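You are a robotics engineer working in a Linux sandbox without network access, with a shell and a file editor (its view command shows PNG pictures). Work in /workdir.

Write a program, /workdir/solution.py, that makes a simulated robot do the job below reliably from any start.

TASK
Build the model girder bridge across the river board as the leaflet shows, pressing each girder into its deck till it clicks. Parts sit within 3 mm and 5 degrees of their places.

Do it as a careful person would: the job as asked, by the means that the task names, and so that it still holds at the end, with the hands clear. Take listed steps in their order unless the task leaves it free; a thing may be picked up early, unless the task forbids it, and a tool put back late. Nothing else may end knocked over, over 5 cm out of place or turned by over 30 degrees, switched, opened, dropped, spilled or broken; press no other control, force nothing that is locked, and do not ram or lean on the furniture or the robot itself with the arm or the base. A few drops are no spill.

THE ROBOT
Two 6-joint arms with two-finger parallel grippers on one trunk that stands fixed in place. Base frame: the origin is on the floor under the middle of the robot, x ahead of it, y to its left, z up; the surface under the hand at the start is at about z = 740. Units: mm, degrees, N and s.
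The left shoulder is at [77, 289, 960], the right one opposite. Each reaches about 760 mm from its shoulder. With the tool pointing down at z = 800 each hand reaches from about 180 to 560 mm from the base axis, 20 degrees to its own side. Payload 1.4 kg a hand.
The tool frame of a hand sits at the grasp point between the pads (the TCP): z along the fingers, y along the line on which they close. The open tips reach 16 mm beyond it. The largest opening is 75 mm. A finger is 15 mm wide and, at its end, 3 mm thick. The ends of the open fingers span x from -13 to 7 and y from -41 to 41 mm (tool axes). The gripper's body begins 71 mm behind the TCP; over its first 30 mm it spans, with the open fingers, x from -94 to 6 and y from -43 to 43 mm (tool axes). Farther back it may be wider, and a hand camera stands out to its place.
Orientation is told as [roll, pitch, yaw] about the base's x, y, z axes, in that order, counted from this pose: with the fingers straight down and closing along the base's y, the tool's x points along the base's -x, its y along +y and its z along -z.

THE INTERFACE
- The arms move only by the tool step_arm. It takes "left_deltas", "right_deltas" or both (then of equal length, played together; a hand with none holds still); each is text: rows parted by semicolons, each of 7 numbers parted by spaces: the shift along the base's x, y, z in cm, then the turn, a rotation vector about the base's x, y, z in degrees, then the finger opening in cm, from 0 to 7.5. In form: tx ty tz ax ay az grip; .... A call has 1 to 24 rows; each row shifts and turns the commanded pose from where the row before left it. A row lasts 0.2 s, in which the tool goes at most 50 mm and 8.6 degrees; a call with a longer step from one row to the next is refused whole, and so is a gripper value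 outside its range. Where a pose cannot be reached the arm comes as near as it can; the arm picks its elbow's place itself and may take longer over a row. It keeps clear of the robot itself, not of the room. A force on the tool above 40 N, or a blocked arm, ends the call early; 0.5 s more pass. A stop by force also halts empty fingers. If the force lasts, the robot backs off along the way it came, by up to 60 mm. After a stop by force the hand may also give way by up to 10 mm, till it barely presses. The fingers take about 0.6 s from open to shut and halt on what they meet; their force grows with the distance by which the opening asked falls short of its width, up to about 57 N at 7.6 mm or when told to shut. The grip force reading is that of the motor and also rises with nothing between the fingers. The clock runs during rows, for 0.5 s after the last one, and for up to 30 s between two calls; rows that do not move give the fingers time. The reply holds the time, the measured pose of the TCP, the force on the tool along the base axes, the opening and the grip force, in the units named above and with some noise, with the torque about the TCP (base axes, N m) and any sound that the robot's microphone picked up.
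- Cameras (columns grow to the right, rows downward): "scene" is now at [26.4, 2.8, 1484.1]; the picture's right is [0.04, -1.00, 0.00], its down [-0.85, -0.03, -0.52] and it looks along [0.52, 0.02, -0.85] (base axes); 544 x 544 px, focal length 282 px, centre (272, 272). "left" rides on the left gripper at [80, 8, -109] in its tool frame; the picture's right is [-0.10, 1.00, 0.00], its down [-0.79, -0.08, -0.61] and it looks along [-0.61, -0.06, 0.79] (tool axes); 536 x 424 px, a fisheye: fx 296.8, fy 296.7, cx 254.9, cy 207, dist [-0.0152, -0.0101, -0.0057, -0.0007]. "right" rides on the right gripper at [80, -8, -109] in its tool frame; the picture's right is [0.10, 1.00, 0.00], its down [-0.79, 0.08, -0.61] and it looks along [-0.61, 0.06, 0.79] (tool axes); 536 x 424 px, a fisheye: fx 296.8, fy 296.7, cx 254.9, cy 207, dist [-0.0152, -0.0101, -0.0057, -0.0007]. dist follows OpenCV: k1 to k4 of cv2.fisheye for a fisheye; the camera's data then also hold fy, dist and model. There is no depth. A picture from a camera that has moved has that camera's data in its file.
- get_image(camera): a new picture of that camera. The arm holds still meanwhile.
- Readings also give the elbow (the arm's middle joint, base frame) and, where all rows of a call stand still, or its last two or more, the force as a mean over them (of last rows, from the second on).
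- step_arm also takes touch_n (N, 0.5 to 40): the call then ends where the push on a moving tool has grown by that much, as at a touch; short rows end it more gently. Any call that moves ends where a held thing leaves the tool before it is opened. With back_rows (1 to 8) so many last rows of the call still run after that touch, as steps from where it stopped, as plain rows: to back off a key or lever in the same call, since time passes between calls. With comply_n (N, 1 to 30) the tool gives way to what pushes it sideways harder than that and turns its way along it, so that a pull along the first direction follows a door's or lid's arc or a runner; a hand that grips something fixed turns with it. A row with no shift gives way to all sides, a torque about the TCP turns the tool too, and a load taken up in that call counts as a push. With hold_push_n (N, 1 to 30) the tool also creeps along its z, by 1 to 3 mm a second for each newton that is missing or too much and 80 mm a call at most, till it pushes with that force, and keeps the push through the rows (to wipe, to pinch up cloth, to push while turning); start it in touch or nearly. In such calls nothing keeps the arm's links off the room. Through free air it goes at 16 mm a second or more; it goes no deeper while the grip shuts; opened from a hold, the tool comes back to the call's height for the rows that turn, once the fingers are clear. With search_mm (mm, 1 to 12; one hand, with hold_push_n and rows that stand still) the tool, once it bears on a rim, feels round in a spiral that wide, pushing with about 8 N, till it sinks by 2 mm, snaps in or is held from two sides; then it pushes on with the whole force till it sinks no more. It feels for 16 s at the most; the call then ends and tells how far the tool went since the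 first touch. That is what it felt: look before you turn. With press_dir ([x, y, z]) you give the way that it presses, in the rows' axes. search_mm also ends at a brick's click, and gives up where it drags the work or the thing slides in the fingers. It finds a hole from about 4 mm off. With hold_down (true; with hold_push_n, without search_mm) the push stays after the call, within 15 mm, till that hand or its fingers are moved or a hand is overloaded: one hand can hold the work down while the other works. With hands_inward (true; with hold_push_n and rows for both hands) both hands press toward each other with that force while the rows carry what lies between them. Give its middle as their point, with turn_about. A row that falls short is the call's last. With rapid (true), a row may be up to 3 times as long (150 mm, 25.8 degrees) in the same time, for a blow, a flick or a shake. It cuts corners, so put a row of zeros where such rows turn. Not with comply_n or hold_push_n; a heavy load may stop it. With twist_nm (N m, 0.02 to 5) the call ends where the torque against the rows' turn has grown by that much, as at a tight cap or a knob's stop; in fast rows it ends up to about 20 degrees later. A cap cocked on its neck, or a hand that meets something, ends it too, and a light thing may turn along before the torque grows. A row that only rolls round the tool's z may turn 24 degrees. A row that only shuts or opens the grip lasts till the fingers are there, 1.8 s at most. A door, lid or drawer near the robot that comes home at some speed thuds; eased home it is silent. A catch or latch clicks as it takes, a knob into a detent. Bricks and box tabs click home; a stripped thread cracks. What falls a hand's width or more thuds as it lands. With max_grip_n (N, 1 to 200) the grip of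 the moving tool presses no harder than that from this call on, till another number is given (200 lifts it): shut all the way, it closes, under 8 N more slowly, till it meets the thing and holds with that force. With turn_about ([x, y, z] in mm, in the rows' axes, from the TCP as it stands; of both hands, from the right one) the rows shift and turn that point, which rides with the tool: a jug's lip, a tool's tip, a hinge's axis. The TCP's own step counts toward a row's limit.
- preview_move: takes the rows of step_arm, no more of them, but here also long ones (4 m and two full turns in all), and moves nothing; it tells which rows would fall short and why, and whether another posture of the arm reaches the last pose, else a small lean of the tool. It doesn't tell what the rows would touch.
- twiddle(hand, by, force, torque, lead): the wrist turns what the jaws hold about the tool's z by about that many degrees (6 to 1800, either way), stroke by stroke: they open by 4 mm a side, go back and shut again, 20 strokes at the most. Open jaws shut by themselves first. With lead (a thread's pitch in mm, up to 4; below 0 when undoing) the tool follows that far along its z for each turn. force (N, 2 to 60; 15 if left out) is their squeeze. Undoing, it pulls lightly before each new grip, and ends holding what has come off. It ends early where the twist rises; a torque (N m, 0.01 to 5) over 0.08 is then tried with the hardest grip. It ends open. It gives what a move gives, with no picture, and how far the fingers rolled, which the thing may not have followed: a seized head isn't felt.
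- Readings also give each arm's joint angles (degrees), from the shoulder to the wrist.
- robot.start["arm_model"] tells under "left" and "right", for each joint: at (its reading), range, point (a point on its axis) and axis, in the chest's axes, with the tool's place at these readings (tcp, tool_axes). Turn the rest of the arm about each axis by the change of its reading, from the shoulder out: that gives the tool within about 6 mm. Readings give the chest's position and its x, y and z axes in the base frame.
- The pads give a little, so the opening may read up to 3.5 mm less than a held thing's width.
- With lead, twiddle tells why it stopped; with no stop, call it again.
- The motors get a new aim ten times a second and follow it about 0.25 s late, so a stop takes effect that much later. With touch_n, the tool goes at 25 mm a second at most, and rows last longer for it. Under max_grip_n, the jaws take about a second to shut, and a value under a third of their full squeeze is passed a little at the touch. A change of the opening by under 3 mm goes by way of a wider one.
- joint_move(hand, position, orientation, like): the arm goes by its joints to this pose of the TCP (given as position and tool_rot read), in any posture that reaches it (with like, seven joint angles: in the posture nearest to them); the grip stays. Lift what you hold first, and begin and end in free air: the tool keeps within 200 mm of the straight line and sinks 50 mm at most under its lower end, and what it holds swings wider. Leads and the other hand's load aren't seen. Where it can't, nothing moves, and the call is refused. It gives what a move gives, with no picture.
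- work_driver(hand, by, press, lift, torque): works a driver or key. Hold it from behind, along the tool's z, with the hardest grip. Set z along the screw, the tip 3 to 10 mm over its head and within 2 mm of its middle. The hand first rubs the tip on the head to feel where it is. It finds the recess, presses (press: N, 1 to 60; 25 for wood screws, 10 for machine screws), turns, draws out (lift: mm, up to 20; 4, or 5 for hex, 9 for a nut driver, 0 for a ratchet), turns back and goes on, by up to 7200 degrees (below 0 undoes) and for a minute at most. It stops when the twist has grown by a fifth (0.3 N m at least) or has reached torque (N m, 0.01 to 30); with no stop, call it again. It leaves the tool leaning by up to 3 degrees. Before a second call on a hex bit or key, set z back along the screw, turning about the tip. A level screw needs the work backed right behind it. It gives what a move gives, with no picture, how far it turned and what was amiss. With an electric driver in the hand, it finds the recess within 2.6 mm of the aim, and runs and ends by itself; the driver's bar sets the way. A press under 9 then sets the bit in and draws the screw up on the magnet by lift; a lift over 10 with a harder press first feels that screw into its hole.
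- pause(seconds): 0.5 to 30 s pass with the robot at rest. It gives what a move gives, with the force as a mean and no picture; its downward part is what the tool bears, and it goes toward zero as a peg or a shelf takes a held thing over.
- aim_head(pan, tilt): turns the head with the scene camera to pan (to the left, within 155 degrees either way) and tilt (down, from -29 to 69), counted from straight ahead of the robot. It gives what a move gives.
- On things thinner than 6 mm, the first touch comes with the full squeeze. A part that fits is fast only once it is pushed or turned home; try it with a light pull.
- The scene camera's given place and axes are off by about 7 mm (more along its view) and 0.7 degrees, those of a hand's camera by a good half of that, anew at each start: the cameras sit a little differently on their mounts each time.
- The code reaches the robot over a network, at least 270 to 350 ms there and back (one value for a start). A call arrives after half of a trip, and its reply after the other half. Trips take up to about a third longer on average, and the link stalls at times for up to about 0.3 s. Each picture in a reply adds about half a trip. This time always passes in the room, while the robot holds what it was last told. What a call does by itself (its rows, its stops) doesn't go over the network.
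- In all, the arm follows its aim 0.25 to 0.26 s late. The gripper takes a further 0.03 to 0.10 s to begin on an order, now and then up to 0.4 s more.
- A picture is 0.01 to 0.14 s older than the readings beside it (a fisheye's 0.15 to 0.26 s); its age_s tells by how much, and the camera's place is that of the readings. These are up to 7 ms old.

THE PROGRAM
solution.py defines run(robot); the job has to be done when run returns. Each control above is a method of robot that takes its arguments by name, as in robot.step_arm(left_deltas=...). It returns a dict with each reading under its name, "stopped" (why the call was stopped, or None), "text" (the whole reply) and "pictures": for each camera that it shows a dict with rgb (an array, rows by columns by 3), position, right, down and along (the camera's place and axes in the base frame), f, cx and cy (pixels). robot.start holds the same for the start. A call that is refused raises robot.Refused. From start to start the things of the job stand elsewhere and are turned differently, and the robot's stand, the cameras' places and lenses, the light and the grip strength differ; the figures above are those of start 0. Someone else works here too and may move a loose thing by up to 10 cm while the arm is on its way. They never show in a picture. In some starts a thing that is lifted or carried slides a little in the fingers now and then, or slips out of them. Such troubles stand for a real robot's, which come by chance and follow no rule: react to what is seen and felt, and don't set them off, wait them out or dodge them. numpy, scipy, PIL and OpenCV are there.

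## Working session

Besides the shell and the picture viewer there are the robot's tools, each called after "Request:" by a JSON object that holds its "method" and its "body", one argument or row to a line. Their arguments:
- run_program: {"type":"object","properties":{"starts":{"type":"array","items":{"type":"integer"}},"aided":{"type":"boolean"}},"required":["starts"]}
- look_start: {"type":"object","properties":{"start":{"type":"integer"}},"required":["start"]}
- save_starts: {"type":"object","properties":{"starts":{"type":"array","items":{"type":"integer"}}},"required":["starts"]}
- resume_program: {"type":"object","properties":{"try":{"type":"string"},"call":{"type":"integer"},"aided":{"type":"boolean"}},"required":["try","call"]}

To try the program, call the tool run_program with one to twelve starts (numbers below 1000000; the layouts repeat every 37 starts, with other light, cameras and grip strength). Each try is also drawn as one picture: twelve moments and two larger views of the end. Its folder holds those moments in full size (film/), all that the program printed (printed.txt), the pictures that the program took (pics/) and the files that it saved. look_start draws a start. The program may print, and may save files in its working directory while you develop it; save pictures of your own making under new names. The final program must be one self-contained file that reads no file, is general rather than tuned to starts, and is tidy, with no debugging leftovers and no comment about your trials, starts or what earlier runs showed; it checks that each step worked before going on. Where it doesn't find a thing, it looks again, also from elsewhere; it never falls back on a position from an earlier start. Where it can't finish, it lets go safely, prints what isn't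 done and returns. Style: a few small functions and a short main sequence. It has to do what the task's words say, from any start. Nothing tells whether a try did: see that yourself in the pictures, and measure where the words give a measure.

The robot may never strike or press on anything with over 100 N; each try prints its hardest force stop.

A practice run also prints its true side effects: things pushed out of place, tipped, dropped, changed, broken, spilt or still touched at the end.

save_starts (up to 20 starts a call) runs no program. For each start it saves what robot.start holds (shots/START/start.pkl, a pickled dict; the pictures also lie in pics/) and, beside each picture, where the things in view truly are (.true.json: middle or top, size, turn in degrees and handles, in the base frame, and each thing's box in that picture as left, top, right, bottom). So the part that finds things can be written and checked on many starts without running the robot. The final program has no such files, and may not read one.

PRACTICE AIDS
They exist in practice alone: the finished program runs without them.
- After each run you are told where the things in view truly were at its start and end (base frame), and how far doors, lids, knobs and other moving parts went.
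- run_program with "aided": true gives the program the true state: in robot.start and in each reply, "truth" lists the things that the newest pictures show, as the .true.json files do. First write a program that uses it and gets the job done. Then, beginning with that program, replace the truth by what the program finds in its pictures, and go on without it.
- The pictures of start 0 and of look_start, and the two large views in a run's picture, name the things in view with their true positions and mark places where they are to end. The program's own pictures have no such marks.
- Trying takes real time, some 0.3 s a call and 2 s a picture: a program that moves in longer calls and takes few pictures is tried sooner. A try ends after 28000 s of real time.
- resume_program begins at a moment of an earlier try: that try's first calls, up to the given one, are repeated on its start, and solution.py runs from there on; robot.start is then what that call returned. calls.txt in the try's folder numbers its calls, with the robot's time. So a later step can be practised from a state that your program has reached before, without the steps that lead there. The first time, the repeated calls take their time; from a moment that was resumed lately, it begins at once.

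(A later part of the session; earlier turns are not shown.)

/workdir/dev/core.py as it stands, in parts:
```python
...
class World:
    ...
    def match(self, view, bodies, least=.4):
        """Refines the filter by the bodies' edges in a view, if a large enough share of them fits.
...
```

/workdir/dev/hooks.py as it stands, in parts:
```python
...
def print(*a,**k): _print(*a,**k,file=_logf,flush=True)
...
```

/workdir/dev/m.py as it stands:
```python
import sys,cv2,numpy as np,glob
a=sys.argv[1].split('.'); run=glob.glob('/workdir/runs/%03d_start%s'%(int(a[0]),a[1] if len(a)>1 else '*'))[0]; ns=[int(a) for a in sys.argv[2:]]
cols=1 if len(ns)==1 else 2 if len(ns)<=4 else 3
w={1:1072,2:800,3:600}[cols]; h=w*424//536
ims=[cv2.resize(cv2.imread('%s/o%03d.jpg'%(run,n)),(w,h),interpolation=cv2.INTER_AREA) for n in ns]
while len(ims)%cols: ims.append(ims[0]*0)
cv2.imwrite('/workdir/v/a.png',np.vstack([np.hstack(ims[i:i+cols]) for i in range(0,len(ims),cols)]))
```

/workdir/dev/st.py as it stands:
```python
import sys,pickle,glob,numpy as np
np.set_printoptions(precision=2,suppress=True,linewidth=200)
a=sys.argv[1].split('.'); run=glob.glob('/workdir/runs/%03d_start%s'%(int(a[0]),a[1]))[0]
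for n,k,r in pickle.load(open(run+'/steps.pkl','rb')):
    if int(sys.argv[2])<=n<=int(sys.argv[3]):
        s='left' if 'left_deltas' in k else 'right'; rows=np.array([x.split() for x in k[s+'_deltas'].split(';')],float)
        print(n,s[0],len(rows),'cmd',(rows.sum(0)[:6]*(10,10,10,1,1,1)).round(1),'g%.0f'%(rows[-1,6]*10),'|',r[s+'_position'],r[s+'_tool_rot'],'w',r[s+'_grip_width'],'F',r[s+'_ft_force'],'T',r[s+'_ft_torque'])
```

```bash
cd /workdir && cp dev/solution_032.py solution.py; for s in 1003 1004 1009; do echo "--- $s"; grep -n 'STOP\|Trying\|LOST\|Stopped\|TRUTH\|take \(abut\|foot\|pier\|deck\)' runs/033_start$s/log.txt | cut -c1-130; done; grep -n 'settle' runs/033_start1004/log.txt | awk '{printf "%s%s%s ", $1,$3,substr($4,1,1)}'
```

```text
--- 1003
85:  take abutment left 104 10.1 [0 0 42] [-0.9 -0.2 -0.4] [0.3 0.1 -0.9]
110:  take abutment right 103 0.1 [0 0 42] [0 -0.9 -0.5] [0 0.5 -0.9]
137:  take abutment left 102 0.3 [0 0 42] [-0.4 0.8 -0.5] [0.3 -0.4 -0.9]
164:  take footing left 169 7.5 [20 0 15] [-0.7 0.7 -0.2] [0.1 -0.2 -1]
190:  take pier left 104 0.3 [0 0 25] [0.2 -0.9 -0.3] [-0.1 0.2 -1]
193:Trying again: the pier is not where it was.
194:   TRUTH [([374.0, 447.0, 762.0], 13.0, 0)]
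201:   TRUTH [([374.0, 447.0, 762.0], 13.0, 0)]
203:  take pier left 105 0.5 [0 0 25] [0.2 -0.9 -0.3] [-0.1 0.3 -0.9]
229:  take deck right 76 0.8 [0 -15 12.5] [0 -0.9 -0.3] [0 0.3 -0.9]
259:  take deck left 135 0.7 [0 15 12.5] [0 0.9 -0.3] [0 -0.3 -0.9]
445:Trying again: the left arm finds no way.
446:   TRUTH [([197.0, -94.0, 757.0], -91.0, 0), ([198.0, 56.0, 757.0], -91.0, 0)]
454:   TRUTH [([197.0, -94.0, 757.0], -91.0, 0), ([198.0, 56.0, 757.0], -91.0, 0)]
497:Trying again: the left arm finds no way.
498:   TRUTH [([197.0, -94.0, 757.0], -91.0, 0), ([456.0, -116.0, 896.0], -89.0, 0)]
506:   TRUTH [([197.0, -94.0, 757.0], -91.0, 0), ([456.0, -116.0, 896.0], -89.0, 0)]
--- 1004
111:  take abutment left 103 11.3 [0 0 42] [0.2 -0.9 -0.5] [-0.1 0.5 -0.9]
120:   STOP 161 stopped in row 18 (left hand): the held thing left the tool; the commanded pose is now the measured one
121:Trying again: the left arm was stopped in row 18 (left hand): the held thing left the tool; the commanded pose is now the meas
122:   TRUTH [([571.0, 232.0, 788.0], -22.0, 14), ([398.0, 307.0, 779.0], 122.0, 0)]
126:   TRUTH [([571.0, 232.0, 788.0], -22.0, 14), ([398.0, 307.0, 779.0], 122.0, 0)]
134:  take abutment left 102 0.1 [0 0 42] [-0.7 -0.5 -0.5] [0.4 0.3 -0.9]
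160:  take footing right 166 13.5 [20 0 15] [-0.2 -0.8 -0.5] [0.1 0.5 -0.9]
187:  take abutment left 103 14.6 [0 0 42] [-0.3 -0.9 -0.3] [0.2 0.2 -1]
212:Trying again: the abutment is not where it was.
213:   TRUTH [([510.0, 56.0, 839.0], -60.0, 2), ([558.0, 161.0, 793.0], 88.0, 0)]
214:   TRUTH [([510.0, 55.0, 864.0], -60.0, 2), ([558.0, 161.0, 793.0], 88.0, 0)]
231:Trying again: the abutment is not where it was.
232:   TRUTH [([510.0, 61.0, 836.0], -62.0, 1), ([558.0, 161.0, 793.0], 88.0, 0)]
233:   TRUTH [([511.0, 60.0, 861.0], -61.0, 1), ([558.0, 161.0, 793.0], 88.0, 0)]
250:Trying again: the abutment is not where it was.
251:   TRUTH [([511.0, 61.0, 837.0], -61.0, 1), ([558.0, 161.0, 793.0], 88.0, 0)]
252:   TRUTH [([510.0, 60.0, 861.0], -61.0, 0), ([558.0, 161.0, 793.0], 88.0, 0)]
269:Trying again: the abutment is not where it was.
270:   TRUTH [([511.0, 58.0, 837.0], -61.0, 0), ([558.0, 161.0, 793.0], 88.0, 0)]
271:   TRUTH [([511.0, 58.0, 860.0], -61.0, 0), ([558.0, 161.0, 793.0], 88.0, 0)]
288:Trying again: the abutment is not where it was.
289:   TRUTH [([513.0, 61.0, 838.0], -61.0, 0), ([558.0, 161.0, 793.0], 88.0, 0)]
294:   TRUTH [([338.0, 226.0, 899.0], -105.0, 4), ([558.0, 161.0, 793.0], 88.0, 0)]
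308:  take abutment left 455 47.4 [0 -8 69.9] [-0.4 -0.8 0.5] [-0.2 -0.4 -0.9]
316:Trying again: the fingers missed the abutment.
317:   TRUTH [([329.0, 350.0, 760.0], -119.0, 89), ([558.0, 161.0, 793.0], 88.0, 0)]
324:   TRUTH [([329.0, 350.0, 760.0], -119.0, 89), ([558.0, 161.0, 793.0], 88.0, 0)]
326:  take abutment left 455 50.0 [0 -8 69.9] [-0.4 -0.8 0.5] [-0.2 -0.4 -0.9]
334:Trying again: the fingers missed the abutment.
335:   TRUTH [([329.0, 338.0, 760.0], -129.0, 89), ([558.0, 161.0, 793.0], 88.0, 0)]
342:   TRUTH [([329.0, 338.0, 760.0], -129.0, 89), ([558.0, 161.0, 793.0], 88.0, 0)]
344:  take abutment left 455 52.4 [0 -8 69.9] [-0.5 -0.7 0.5] [-0.3 -0.4 -0.9]
369:  take abutment right 181 6.2 [22 0 42] [0 1 0] [0 0 -1]
396:  take pier left 100 6.5 [0 0 25] [-0.7 0.2 -0.6] [0.6 -0.2 -0.8]
423:  take deck right 76 2.2 [0 -15 12.5] [0 -0.9 -0.3] [0 0.3 -0.9]
453:  take deck left 144 4.3 [0 15 12.5] [0 -0.9 0.5] [0 -0.5 -0.9]
--- 1009
107:  take abutment left 103 11.0 [0 0 42] [-0.4 0.8 -0.5] [0.2 -0.5 -0.9]
132:  take abutment right 103 0.1 [0 0 42] [-0.7 0.5 -0.5] [0.4 -0.3 -0.9]
159:  take abutment left 455 43.3 [0 -8 69.9] [-0.4 -0.3 -0.9] [0.7 0.5 -0.5]
168:Trying again: the fingers missed the abutment.
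169:   TRUTH [([716.0, 488.0, 773.0], -140.0, 0), ([529.0, -152.0, 793.0], -90.0, 0)]
176:   TRUTH [([716.0, 488.0, 773.0], -140.0, 0), ([529.0, -152.0, 793.0], -90.0, 0)]
178:  take footing left 29 3.3 [-20 0 15] [-0.9 0.1 -0.3] [0.3 0 -0.9]
204:  take abutment left 455 45.1 [0 -8 69.9] [-0.4 -0.3 -0.9] [0.7 0.5 -0.5]
229:  take abutment left 102 0.0 [0 0 42] [-0.8 -0.4 -0.5] [0.4 0.2 -0.9]
255:  take pier left 32 1.4 [-18 0 25] [-0.9 0 -0.3] [0.3 0 -0.9]
281:  take deck right 76 3.2 [0 -15 12.5] [0 -0.9 -0.3] [0 0.3 -0.9]
311:  take deck left 144 2.3 [0 15 12.5] [0 -0.9 0.5] [0 -0.5 -0.9]
155:0T 182:0T 209:0T 228:0T 247:0T 266:0T 285:0T 365:0T 391:0T 418:0T 448:0T 478:0T 522:0T 559:0T 614:0F 629:1F 644:2F 660:3T 697:0T 731:0T 765:0T 
```

```bash
cd /workdir && F='s/( -?[0-9]\.[0-9]+\/-?[0-9]+){4,}/ .../'; sed -n 187,213p runs/033_start1004/log.txt | sed -E "$F" | cut -c1-150
```

```text
  take abutment left 103 14.6 [0 0 42] [-0.3 -0.9 -0.3] [0.2 0.2 -1]
  swing right 239 at [270 -440 975] miss [0.4 0.7 -1.4 0.7 -0.1 0] q [-37 2 12 72 0 -2]
  swing left 241 at [564.3 225.8 851.9] miss [0.9 1.4 -2.3 -0.2 0.1 0.4] q [-9 53 -34 63 14 -79]
  #242 abutment ok ... d[-1.1 -0.5 1 -0.5 0.1 -0.2] err[4.3 7.8 0.7 -0.6]
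  move left 243 calls 1 miss [0 -1.1 -0.1 -0.1 0.3 -0.5] F [-0.3 -0.7 1.6] q3 -31
  #244 abutment ok 0.70/43 0.71/45 0.71/46 d[-0.2 2 0.7 -0.1 0 0.1] err[4.2 8 0.9 -0.7]
  move left 247 calls 3 miss [-0.4 0.4 0.1 0.1 0.1 0.1] F [-2.2 -0.8 -1.6] q3 -31
  #248 abutment ok 0.74/38 0.74/38 0.74/38 d[0.4 -0.8 0.7 -0.1 -0.1 -0.1] err[4.2 8 0.9 -0.7]
  move left 249 calls 1 miss [-0.6 0 -0.9 -0.1 0 -0.1] F [-3.4 0.1 0] q3 -31
  #252 abutment ok 0.66/28 0.67/29 0.67/29 d[-1 -0.8 2.3 -0.6 0.5 0.6] err[4 8.4 1.7 -0.9]
  swing left 254 at [535.4 74.7 829.7] miss [0.6 0.5 -3.3 1 -0.1 0] q [-29 52 -26 46 23 -56]
  #255 river board ok ... d[0.2 -0.5 0.4 0.1 -0.1 -0.1] err[6.5 7 0.8 0.8]
  #255 abutment ok 0.74/49 0.74/49 0.74/49 d[-0.6 -0.3 0.1 0 0.1 0] err[5.3 7.8 0.3 -0.1]
  #257 river board ok 0.72/364 0.72/366 0.72/366 d[-0.3 0.2 -0.3 0.2 0 0.1] err[6.4 7 0.8 0.9]
  #257 abutment ok 0.73/48 0.73/49 0.73/48 d[-0.1 0 0 0 0 0] err[5.1 7.3 0.9 0.5]
   miss 257 [0.3 -0.2 10.5 -0.1 0 -0.3] [-6.2 5 -1.1]
  move left 258 calls 1 miss [-1.3 -0.3 -0.5 -0.3 -0.1 0.2] F [-4.7 3.7 -1] q3 -26
  move left 259 calls 1 miss [0.8 -1.5 0.9 -0.4 -0.4 0] F [-2.1 0.7 1] q3 -25
  move left 260 calls 1 miss [0.3 -1 0.4 -0.2 0 0] F [-1.1 0.3 0.4] q3 -24
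  #262 river board ok 0.75/389 0.75/389 0.75/389 d[0.4 0.3 -0.1 -0.1 -0.1 0] err[6.4 7.1 0.8 0.8]
  #262 abutment ok 0.73/49 0.73/49 0.73/49 d[0 0 0 0 0.1 0] err[5.6 7.6 0.7 0.8]
   miss 262 [-0.3 -0.1 0.3 0 0.1 0] [-3.5 1.2 2.9]
   settle 0 True [0.2 0]
  #267 river board ok 0.62/335 0.62/336 0.62/335 d[0.5 -0.6 1.4 -0.1 -0.1 0] err[6.4 7.1 0.8 0.8]
  #267 abutment NO 0.16/-24 0.18/-20 0.29/-2 d[0 0 0 0 0 0] err
Trying again: the abutment is not where it was.
   TRUTH [([510.0, 56.0, 839.0], -60.0, 2), ([558.0, 161.0, 793.0], 88.0, 0)]
```

```bash
cd /workdir && python dev/m.py 33.1004 262 267 && python dev/st.py 33.1004 261 270 | cut -c1-190; grep -c . runs/032_start1004/calls.txt
```

```text
261 l 4 cmd [ 0.2 -1.1 -5.1 -0.2 -0.  -0. ] g0 | [533.2, 68.6, 805.8] [-2.0, -29.5, 30.0] w 38.7 F [-3.5, 1.2, 2.9] T [-0.03, 0.1, 0.02]
263 l 2 cmd [ 0.5  0.6  4.   0.  -0.2 -0. ] g0 | [534.1, 68.0, 806.7] [-2.2, -29.7, 30.2] w 38.7 F [1.5, -1.0, -0.4] T [0.05, 0.0, 0.04]
264 l 2 cmd [0. 0. 0. 0. 0. 0.] g0 | [534.1, 68.1, 806.6] [-2.2, -29.7, 30.2] w 38.7 F [2.1, -1.0, -0.7] T [0.01, 0.08, 0.02]
265 l 5 cmd [0. 0. 0. 0. 0. 0.] g55 | [535.9, 67.4, 806.8] [-2.8, -29.9, 30.4] w 55.0 F [3.8, -2.2, -0.7] T [0.05, 0.0, -0.03]
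266 l 6 cmd [-25.  -12.7  47.3   0.    0.1   0. ] g55 | [508.7, 53.1, 852.5] [-2.7, -29.2, 30.1] w 55.0 F [1.7, -0.1, -2.9] T [-0.04, 0.06, -0.07]
268 l 5 cmd [0. 0. 0. 0. 0. 0.] g0 | [508.5, 54.2, 853.8] [-2.7, -29.1, 30.4] w 39.3 F [5.2, -2.7, -0.2] T [0.0, 0.02, 0.0]
269 l 2 cmd [-0.2  1.1  1.3 -0.1  0.1  0.3] g0 | [507.5, 54.2, 853.5] [-2.6, -29.0, 30.6] w 39.3 F [0.1, 0.0, 0.3] T [-0.04, 0.03, -0.01]
270 l 4 cmd [ 0.3  0.1 25.  -0.  -0.  -0. ] g0 | [509.3, 54.7, 878.8] [-2.7, -29.0, 30.7] w 39.3 F [-0.5, -0.2, -3.1] T [-0.02, 0.0, -0.03]
1134
```

View /workdir/v/a.png

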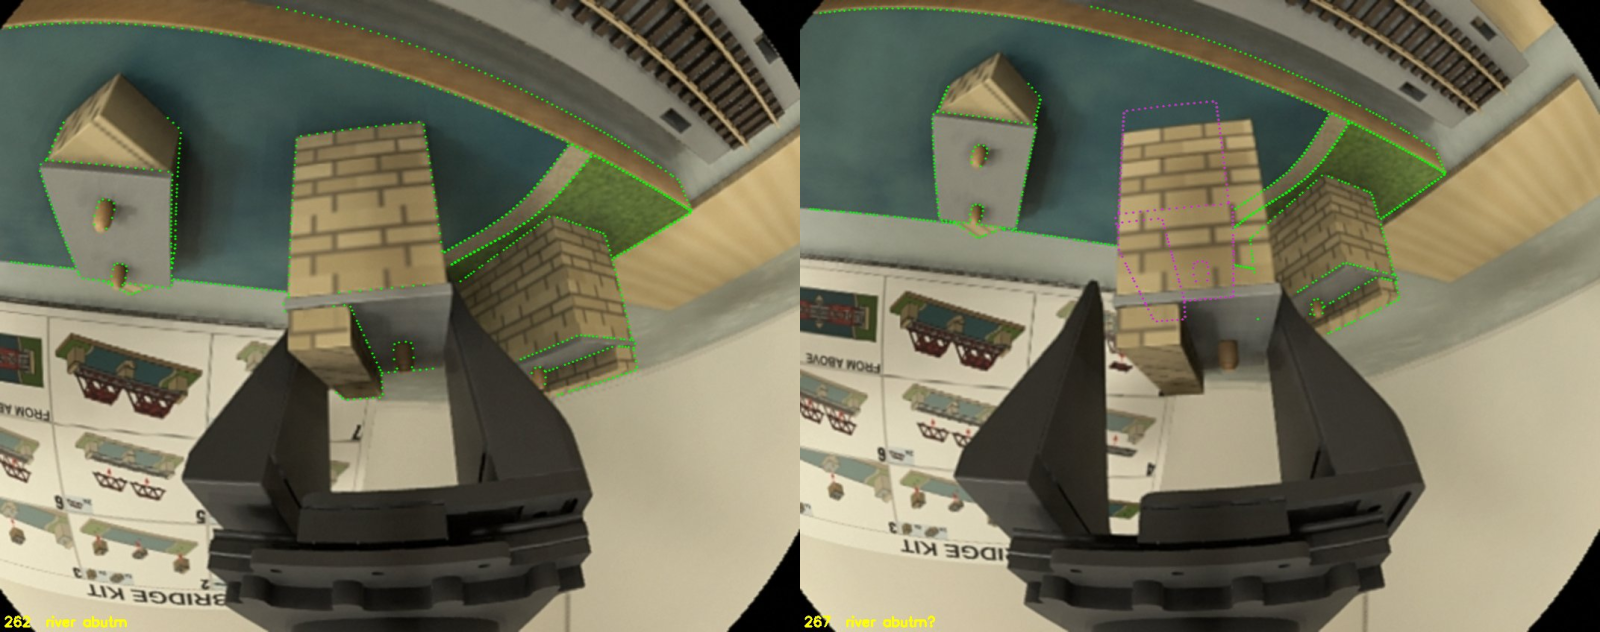

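```bash
cd /workdir && for f in runs/02[3-9]_*/log.txt runs/03[0-9]_*/log.txt; do awk -v f=$f '/ take /{take=$2" "$3" "$4} /settle .* True/{s=NR} /Trying again: .* not where/{ if (s && NR-s<6) print f, NR, take, $0}' $f; done | cut -c1-150; echo; grep -h 'settle .* True' runs/02[3-9]_*/log.txt runs/03[0-9]_*/log.txt | wc -l
```

```text
runs/031_start50/log.txt 724 bracing right 222 Trying again: the bracing is not where it was.
runs/033_start1004/log.txt 212 abutment left 103 Trying again: the abutment is not where it was.
runs/033_start1004/log.txt 231 abutment left 103 Trying again: the abutment is not where it was.
runs/033_start1004/log.txt 250 abutment left 103 Trying again: the abutment is not where it was.
runs/033_start1004/log.txt 269 abutment left 103 Trying again: the abutment is not where it was.
runs/033_start1004/log.txt 288 abutment left 103 Trying again: the abutment is not where it was.

723
```

```bash
cd /workdir && cat > dev/u.py <<'EOF'
"""u.py RUN.START n1 n2 ... -> montage of plain pictures; without numbers lists the pictures"""
import sys,glob,cv2,numpy as np
r,s=sys.argv[1].split('.'); d='/workdir/runs/%03d_start%s/pics/'%(int(r),s)
F=sorted(glob.glob(d+'*.png'),key=lambda f:int(f.split('/')[-1].split('_')[0])); N=lambda f:int(f.split('/')[-1].split('_')[0])
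if len(sys.argv)==2: print(' '.join('%d%s'%(N(f),f.split('_')[-1][0]) for f in F)); sys.exit()
if '-' in sys.argv[2]:
    a,b=map(int,sys.argv[2].split('-')); F=[f for f in F if a<=N(f)<=b][::int(sys.argv[3]) if len(sys.argv)>3 else 1]
else: F=[f for f in F if str(N(f)) in sys.argv[2:]]
cols=2 if len(F)<=4 else 3 if len(F)<=9 else 5; w=1600//cols; h=w*424//536; I=[]
for f in F:
    im=cv2.resize(cv2.imread(f),(w,h),interpolation=cv2.INTER_AREA if w<536 else cv2.INTER_CUBIC); cv2.putText(im,f.split('/')[-1][:-4],(4,h-6),0,.55,(0,255,255),2); I.append(im)
while len(I)%cols: I.append(I[0]*0)
cv2.imwrite('/workdir/v/a.png',np.vstack([np.hstack(I[i:i+cols]) for i in range(0,len(I),cols)]))
EOF
python dev/u.py 32.1011 | cut -c1-1200
```

```text
0s 0l 0r 8s 13r 17r 21r 24r 33l 37l 41l 44l 50s 53r 57r 63l 68l 71l 75l 79l 83l 87l 90l 94l 98l 101l 105l 109l 112l 115l 119l 124l 126l 132l 137l 142l 144l 147l 151l 156l 158l 163l 169l 174l 176l 178l 185l 188l 190l 196l 201l 205l 207l 209l 213l 217l 219l 224l 230l 233l 235l 238l 242l 245l 248l 253l 258l 262l 264l 266l 270l 276r 278r 279l 284r 289r 296l 298l 300l 305l 311r 313r 314l 320r 323r 324l 329r 334r 342l 344l 346l 358r 371r 384r 397r 409r 426l 430l 433l 435l 437l 448r 450r 451l 456r 462r 470r 473r 476r 484l 486l 487r 492l 499l 505r 507r 509r 518l 520l 521r 530l 535r 538r 549l 552l 558r 561r 566r 574l 576l 577r 582l 588l 595l 598l 600l 604l 609r 611r 612l 617r 623r 628l 631l 635l 639l 646r 648r 649l 655r 660r 665r 670l 674s 678r 681r 686l 689l
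```

```bash
cd /workdir && python dev/u.py 32.1011 346 358 371 384 397 409 426 430 433
```

```text
(no output)
```

View /workdir/v/a.png

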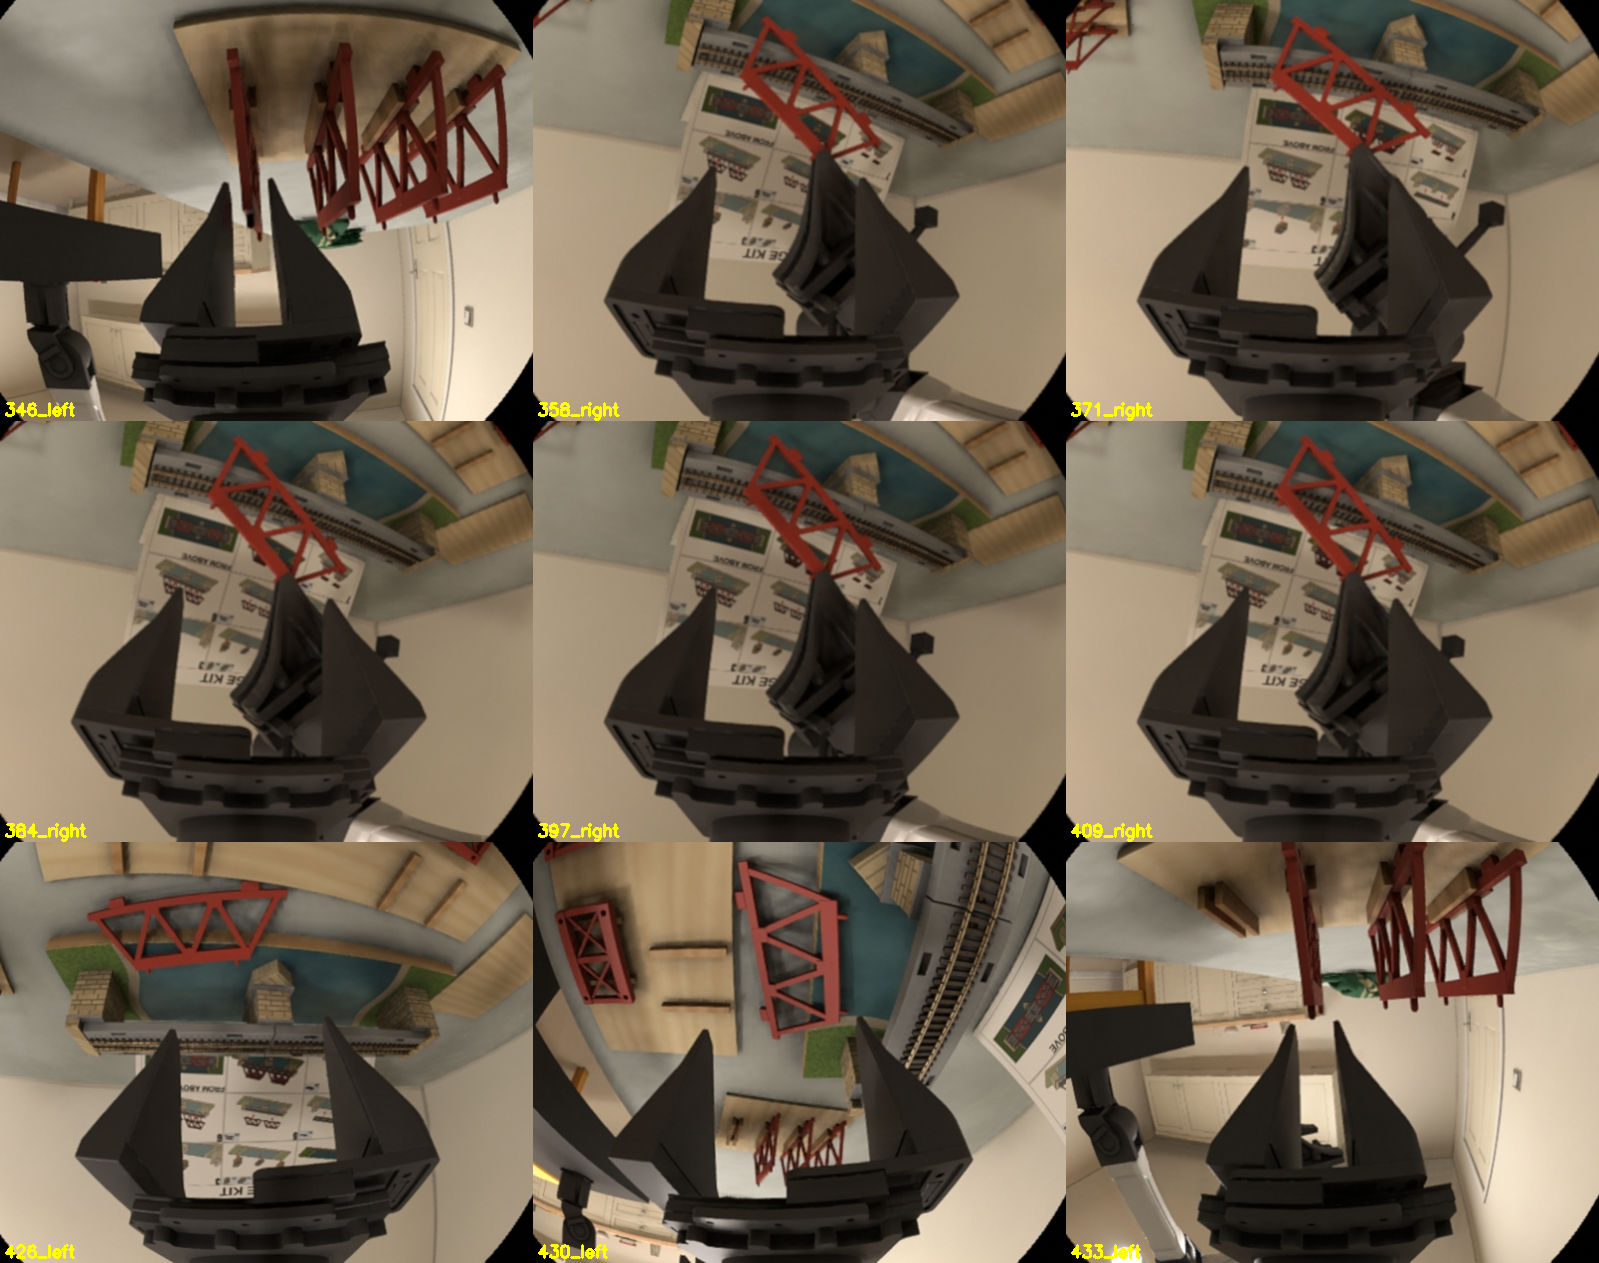

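```bash
cd /workdir && python dev/u.py 32.1004 | tr ' ' '\n' | awk '{n=$0+0; if(n>330 && n<800) printf "%s ", $0}'; echo; python dev/u.py 32.1009 | tr ' ' '\n' | awk '{n=$0+0; if(n>150 && n<520) printf "%s ", $0}'
```

```text
332r 335r 337r 341r 345r 347r 352r 357r 364l 366l 370l 374l 377l 380l 385l 390l 398r 401r 404r 408r 414l 416l 417r 423l 428l 436l 439l 443l 447l 453r 455r 456l 462r 465r 466l 471r 474r 475l 480r 483r 484l 490r 493r 494l 499r 502r 503l 508r 511r 512l 518r 521r 522l 527r 530r 531l 536r 539r 540l 546r 558r 560r 561l 566r 570r 571l 576r 579r 580l 585r 588r 589l 594r 597r 598l 604r 607r 608l 613r 616r 617l 622r 625r 626l 631r 634r 635l 641r 644r 645l 650r 662r 664r 665l 671r 674r 675l 680r 683r 684l 689r 692r 693l 698r 701r 702l 707r 711r 712l 717r 720r 721l 726r 729r 730l 735r 738r 739l 744r 747r 748l 754r 766r 768r 769l 774r 777r 778l 790l 793l 799r 
154l 156l 158l 163l 166l 168l 174l 179l 186r 189r 192r 196r 199r 202r 207r 213r 218l 222l 224l 228l 231l 234l 239l 244l 248l 250l 255l 259l 262l 265l 270l 275l 279l 282l 284l 289l 292l 295l 300l 305l 309l 311l 313l 317l 320l 322l 328l 333l 340r 342r 344r 349r 355l 358l 359r 364l 369l 376l 378l 389r 393r 399l 401l 415r 418r 426l 429l 432l 445r 448r 455l 458l 463l 473r 476r 483l 485l 488l 492l 497r 499r 500l 506r 511r 518r 
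```

```bash
cd /workdir && python dev/u.py 32.1004 428 447 455 456 462 536 778 790 793
```

```text
(no output)
```

View /workdir/v/a.png

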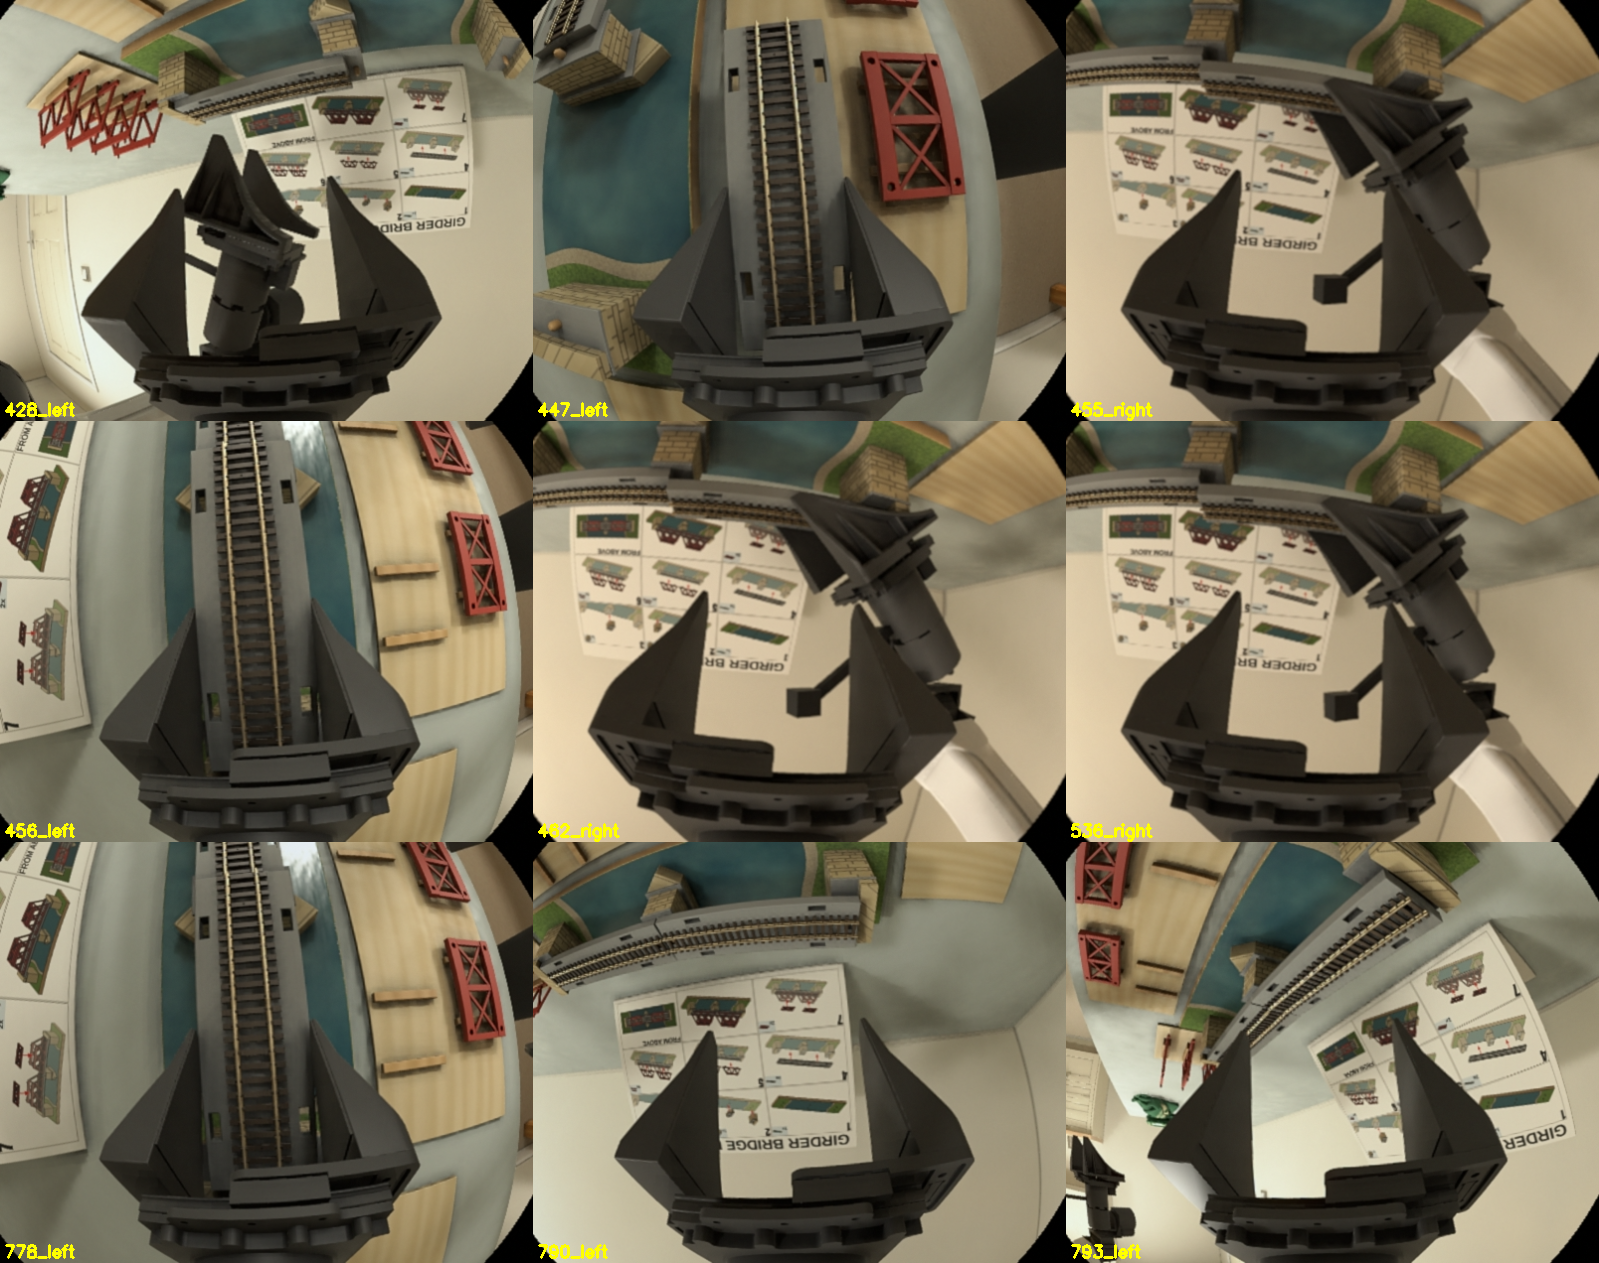

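```bash
cd /workdir && python - <<'EOF'
import cv2,numpy as np
d='runs/032_start1004/pics/'
def c(n,x0,y0,w=200,h=110):
    im=cv2.imread(d+n+'.png')[y0:y0+h,x0:x0+w]; im=cv2.resize(np.clip(im*1.5,0,255).astype('u1'),None,fx=4,fy=4,interpolation=cv2.INTER_CUBIC); cv2.putText(im,n,(4,20),0,.6,(0,255,255),2); return im
R=[np.hstack([c('462_right',60,10),c('462_right',230,20)]),np.hstack([c('774_right',60,10),c('774_right',230,20)]),np.hstack([c('456_left',150,0),c('778_left',150,0)])]
cv2.imwrite('v/a.png',np.vstack(R))
EOF
```

```text
(no output)
```

View /workdir/v/a.png

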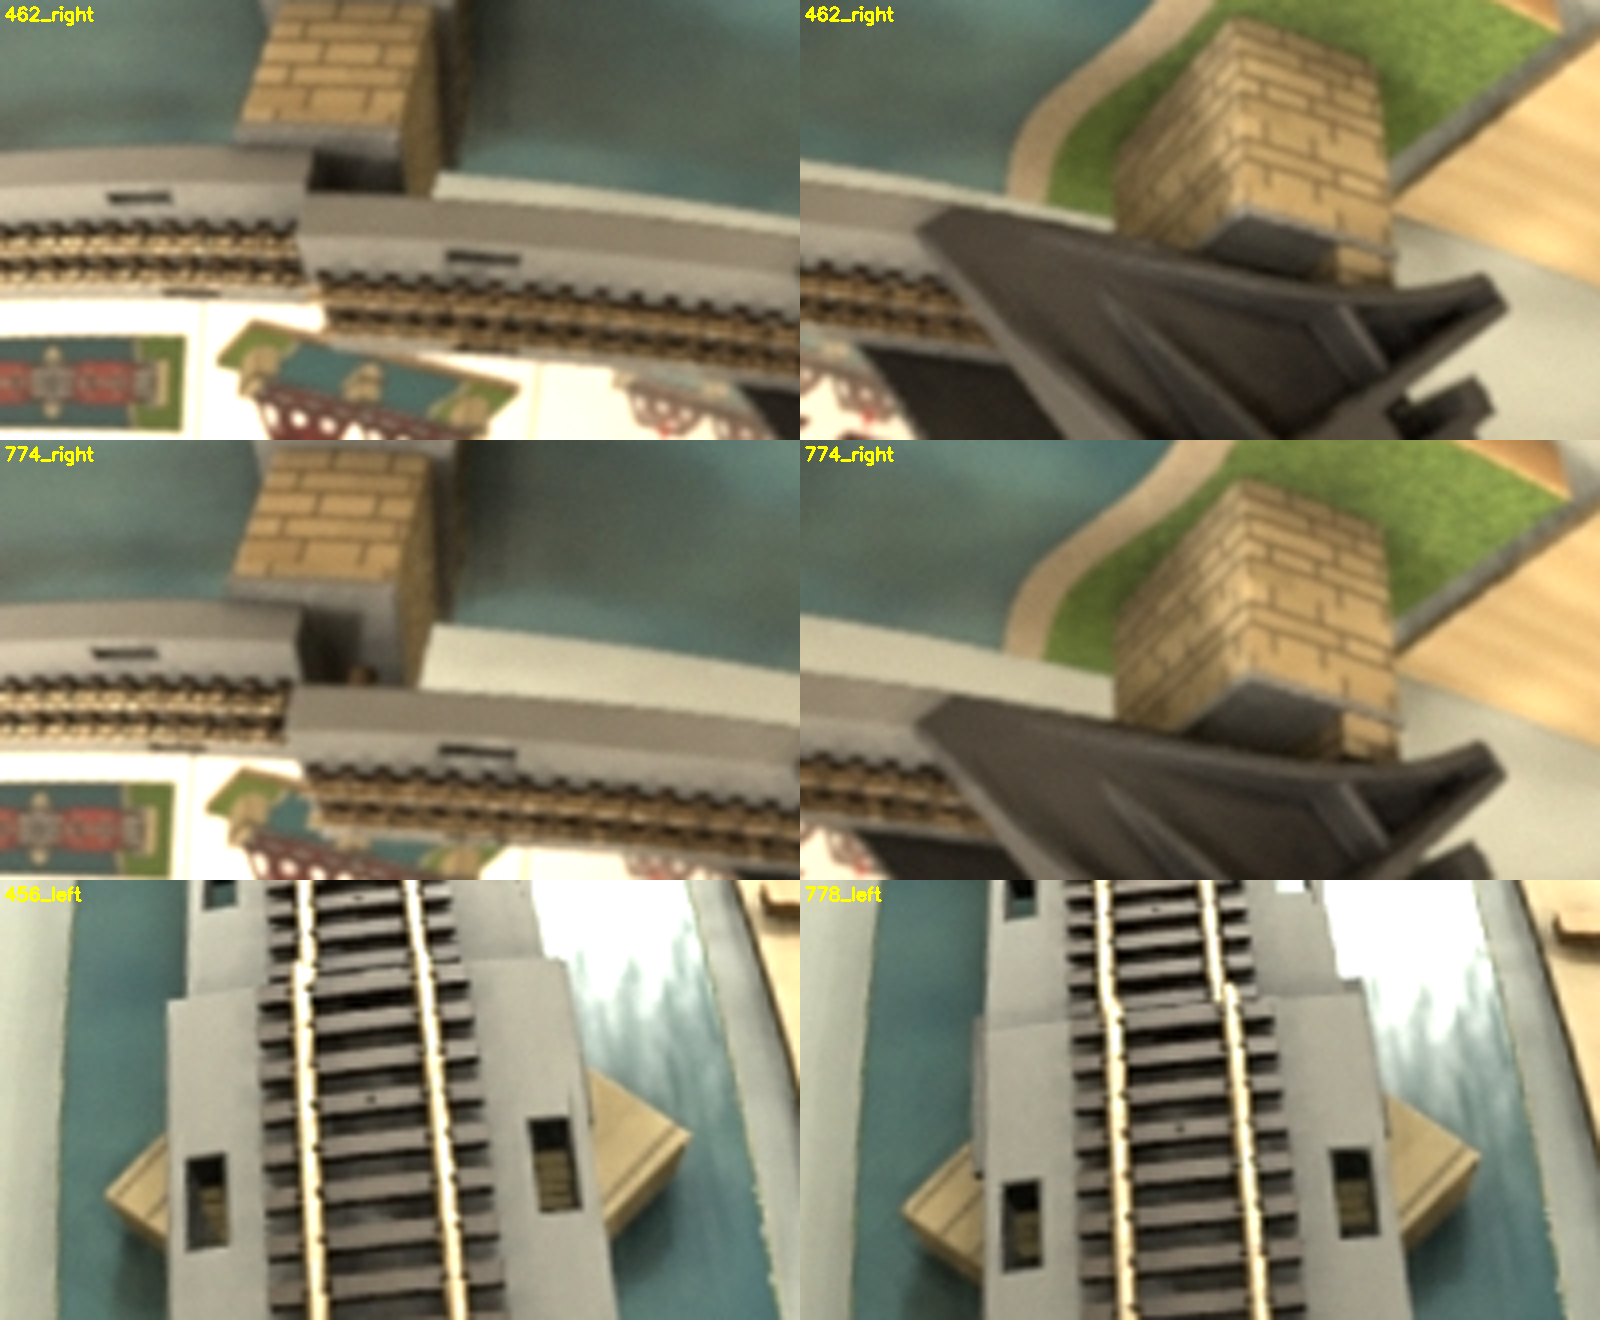

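```bash
cd /workdir && python - <<'EOF'
import glob,re,collections
C=collections.defaultdict(collections.Counter)
for f in sorted(glob.glob('runs/02[789]_*/log.txt')+glob.glob('runs/03[013]_*/log.txt')):
    name=None; nd=0; last=[]
    for l in open(f):
        if l.startswith('== install'): name=l.split()[2]; last=[]
        if l.startswith('   miss'): m=l
        s=re.match(r'   settle (\d+) (\w+)',l)
        if s:
            last.append(m.split('[')[1].split(']')[0])
            if s[2]=='True' or s[1]=='9':
                k=name+(str(nd:=nd+1) if name=='deck' else ''); C[k][int(s[1])]+=1
                if int(s[1])>0 and name!='girder': print(f[5:18],k,' | '.join(last)[:170])
                last=[]
for k,v in C.items(): print(k,sorted(v.items()))
EOF
python dev/u.py 32.1009 369 376 378 389 393 399 401 415 418 426 429 432 445 448 455 458 463 473 476 483
```

```text
027_start17/l bracing 1.8 -0.7 8.9 -1.1 -0.1 0.2 | -0.8 -2.5 2.1 -1.4 -0.1 -0.1
027_start17/l bracing -0.2 -1 2.9 -0.9 0.6 -0.3 | 0.6 -0.8 8.4 -0.2 0 -0.1 | -0.2 -1.4 1.7 -1 -0.5 -0.3
027_start5/lo bracing 0 -1.7 2.8 -1.9 -0.5 0.1 | 0.2 -1.5 2.7 -2.1 -0.3 -0.1 | 0.4 -0.8 1.5 -0.8 0 0
027_start8/lo deck2 0.8 -4.6 12.6 -1.8 -0.3 0 | -0.2 -0.1 0.8 0 -0.1 -0.2
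027_start9/lo deck1 -0.4 2.5 5.4 -2.8 0.3 0.1 | -1.1 0.9 0.9 0 0.2 0
028_start2/lo bracing 2.3 -1.2 7.2 -0.8 -0.7 -0.1 | -1.9 -0.5 1.3 -0.2 -0.1 -0.1
028_start4/lo deck2 -0.4 -4.3 12.4 -1.7 -0.3 0 | -1.2 4.5 10.3 0.5 -0.4 0.2 | 0.3 -1.4 0.6 0.2 0.2 0.1
028_start4/lo bracing 2.7 0.7 7.6 0.3 -0.8 0 | -1.3 -0.5 1 0.6 -0.2 0.3
028_start7/lo deck2 0.9 -3.2 10.1 -0.3 0.1 -0.1 | -0.5 -0.8 0.4 -0.2 -0.4 -0.3
029_start11/l deck2 1.8 -4.2 12.3 -2.1 -0.7 -0.1 | -0.8 -0.4 0.5 -0.1 -0.4 -0.5
029_start14/l bracing -0.5 0.4 5.2 4.1 -0.1 -0.1 | -0.1 1 1.5 0.8 0 0.2
029_start15/l deck2 -0.4 -1 5.8 -2.8 -0.2 0.4 | 0.5 0.2 0.3 0.1 -0.2 0
029_start15/l bracing -0.8 2.1 8 0.6 0 0.2 | -0.1 0 0.8 0.5 0.1 -0.5
029_start16/l deck2 1.5 -3.8 10.5 -0.3 -0.1 0.1 | -0.1 -0.3 1 0 0 0.3
029_start19/l deck2 1.6 3.2 9.1 0 -0.2 0.2 | -0.3 0 0.1 0.3 -0.2 0.2
029_start23/l bracing -0.7 -4.3 8.2 -0.3 0.2 0 | 0.6 1 0.8 -0.7 0.1 0.2
029_start27/l footing -3.4 1.5 9.9 0.5 0.3 0.1 | -0.3 -0.1 -0.1 0.3 0.2 0.2
029_start29/l bracing -0.2 0.5 7 2.4 0.2 -0.4 | 0.5 -0.8 1 0.3 0 0.1
030_start69/l abutment -9.6 -1.5 10.9 0.1 -3.6 0.5 | -0.9 0.1 0.1 0.1 0.1 0
030_start71/l abutment 8.1 1 12 0 7.3 0.5 | 1 -0.5 0.1 0.2 0.1 0.1
030_start73/l abutment 2 0.9 9.9 0.1 0 0 | -0.6 -0.3 0.1 0.1 -0.1 0.1
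030_start73/l deck2 0 4 8.4 4.5 0.2 0 | -0.5 0.4 0.2 0.2 -0.1 0
031_start50/l deck2 0.5 -1.9 4.2 2.4 0.1 0 | 0.8 0.3 0.1 -0.1 -0.2 0
031_start69/l deck2 0.2 2.6 12.5 1.9 -0.4 0.1 | -1.1 -1 0.2 0 -0.3 -0.1
031_start70/l deck2 0.5 -3.1 6.1 -2.3 0.2 -0.2 | 0.9 -0.7 0.6 0.2 -0.2 0
033_start1009 bracing -1 -2.1 8.1 -0.2 0.1 -0.1 | 0.3 0.4 1.1 -1.2 -0.1 0.1
abutment [(0, 147), (1, 3)]
footing [(0, 48), (1, 1)]
pier [(0, 53)]
deck1 [(0, 46), (1, 1)]
deck2 [(0, 32), (1, 10), (2, 1)]
girder [(0, 130), (1, 22), (2, 9), (3, 3), (4, 2)]
bracing [(0, 70), (1, 8), (2, 2)]
```

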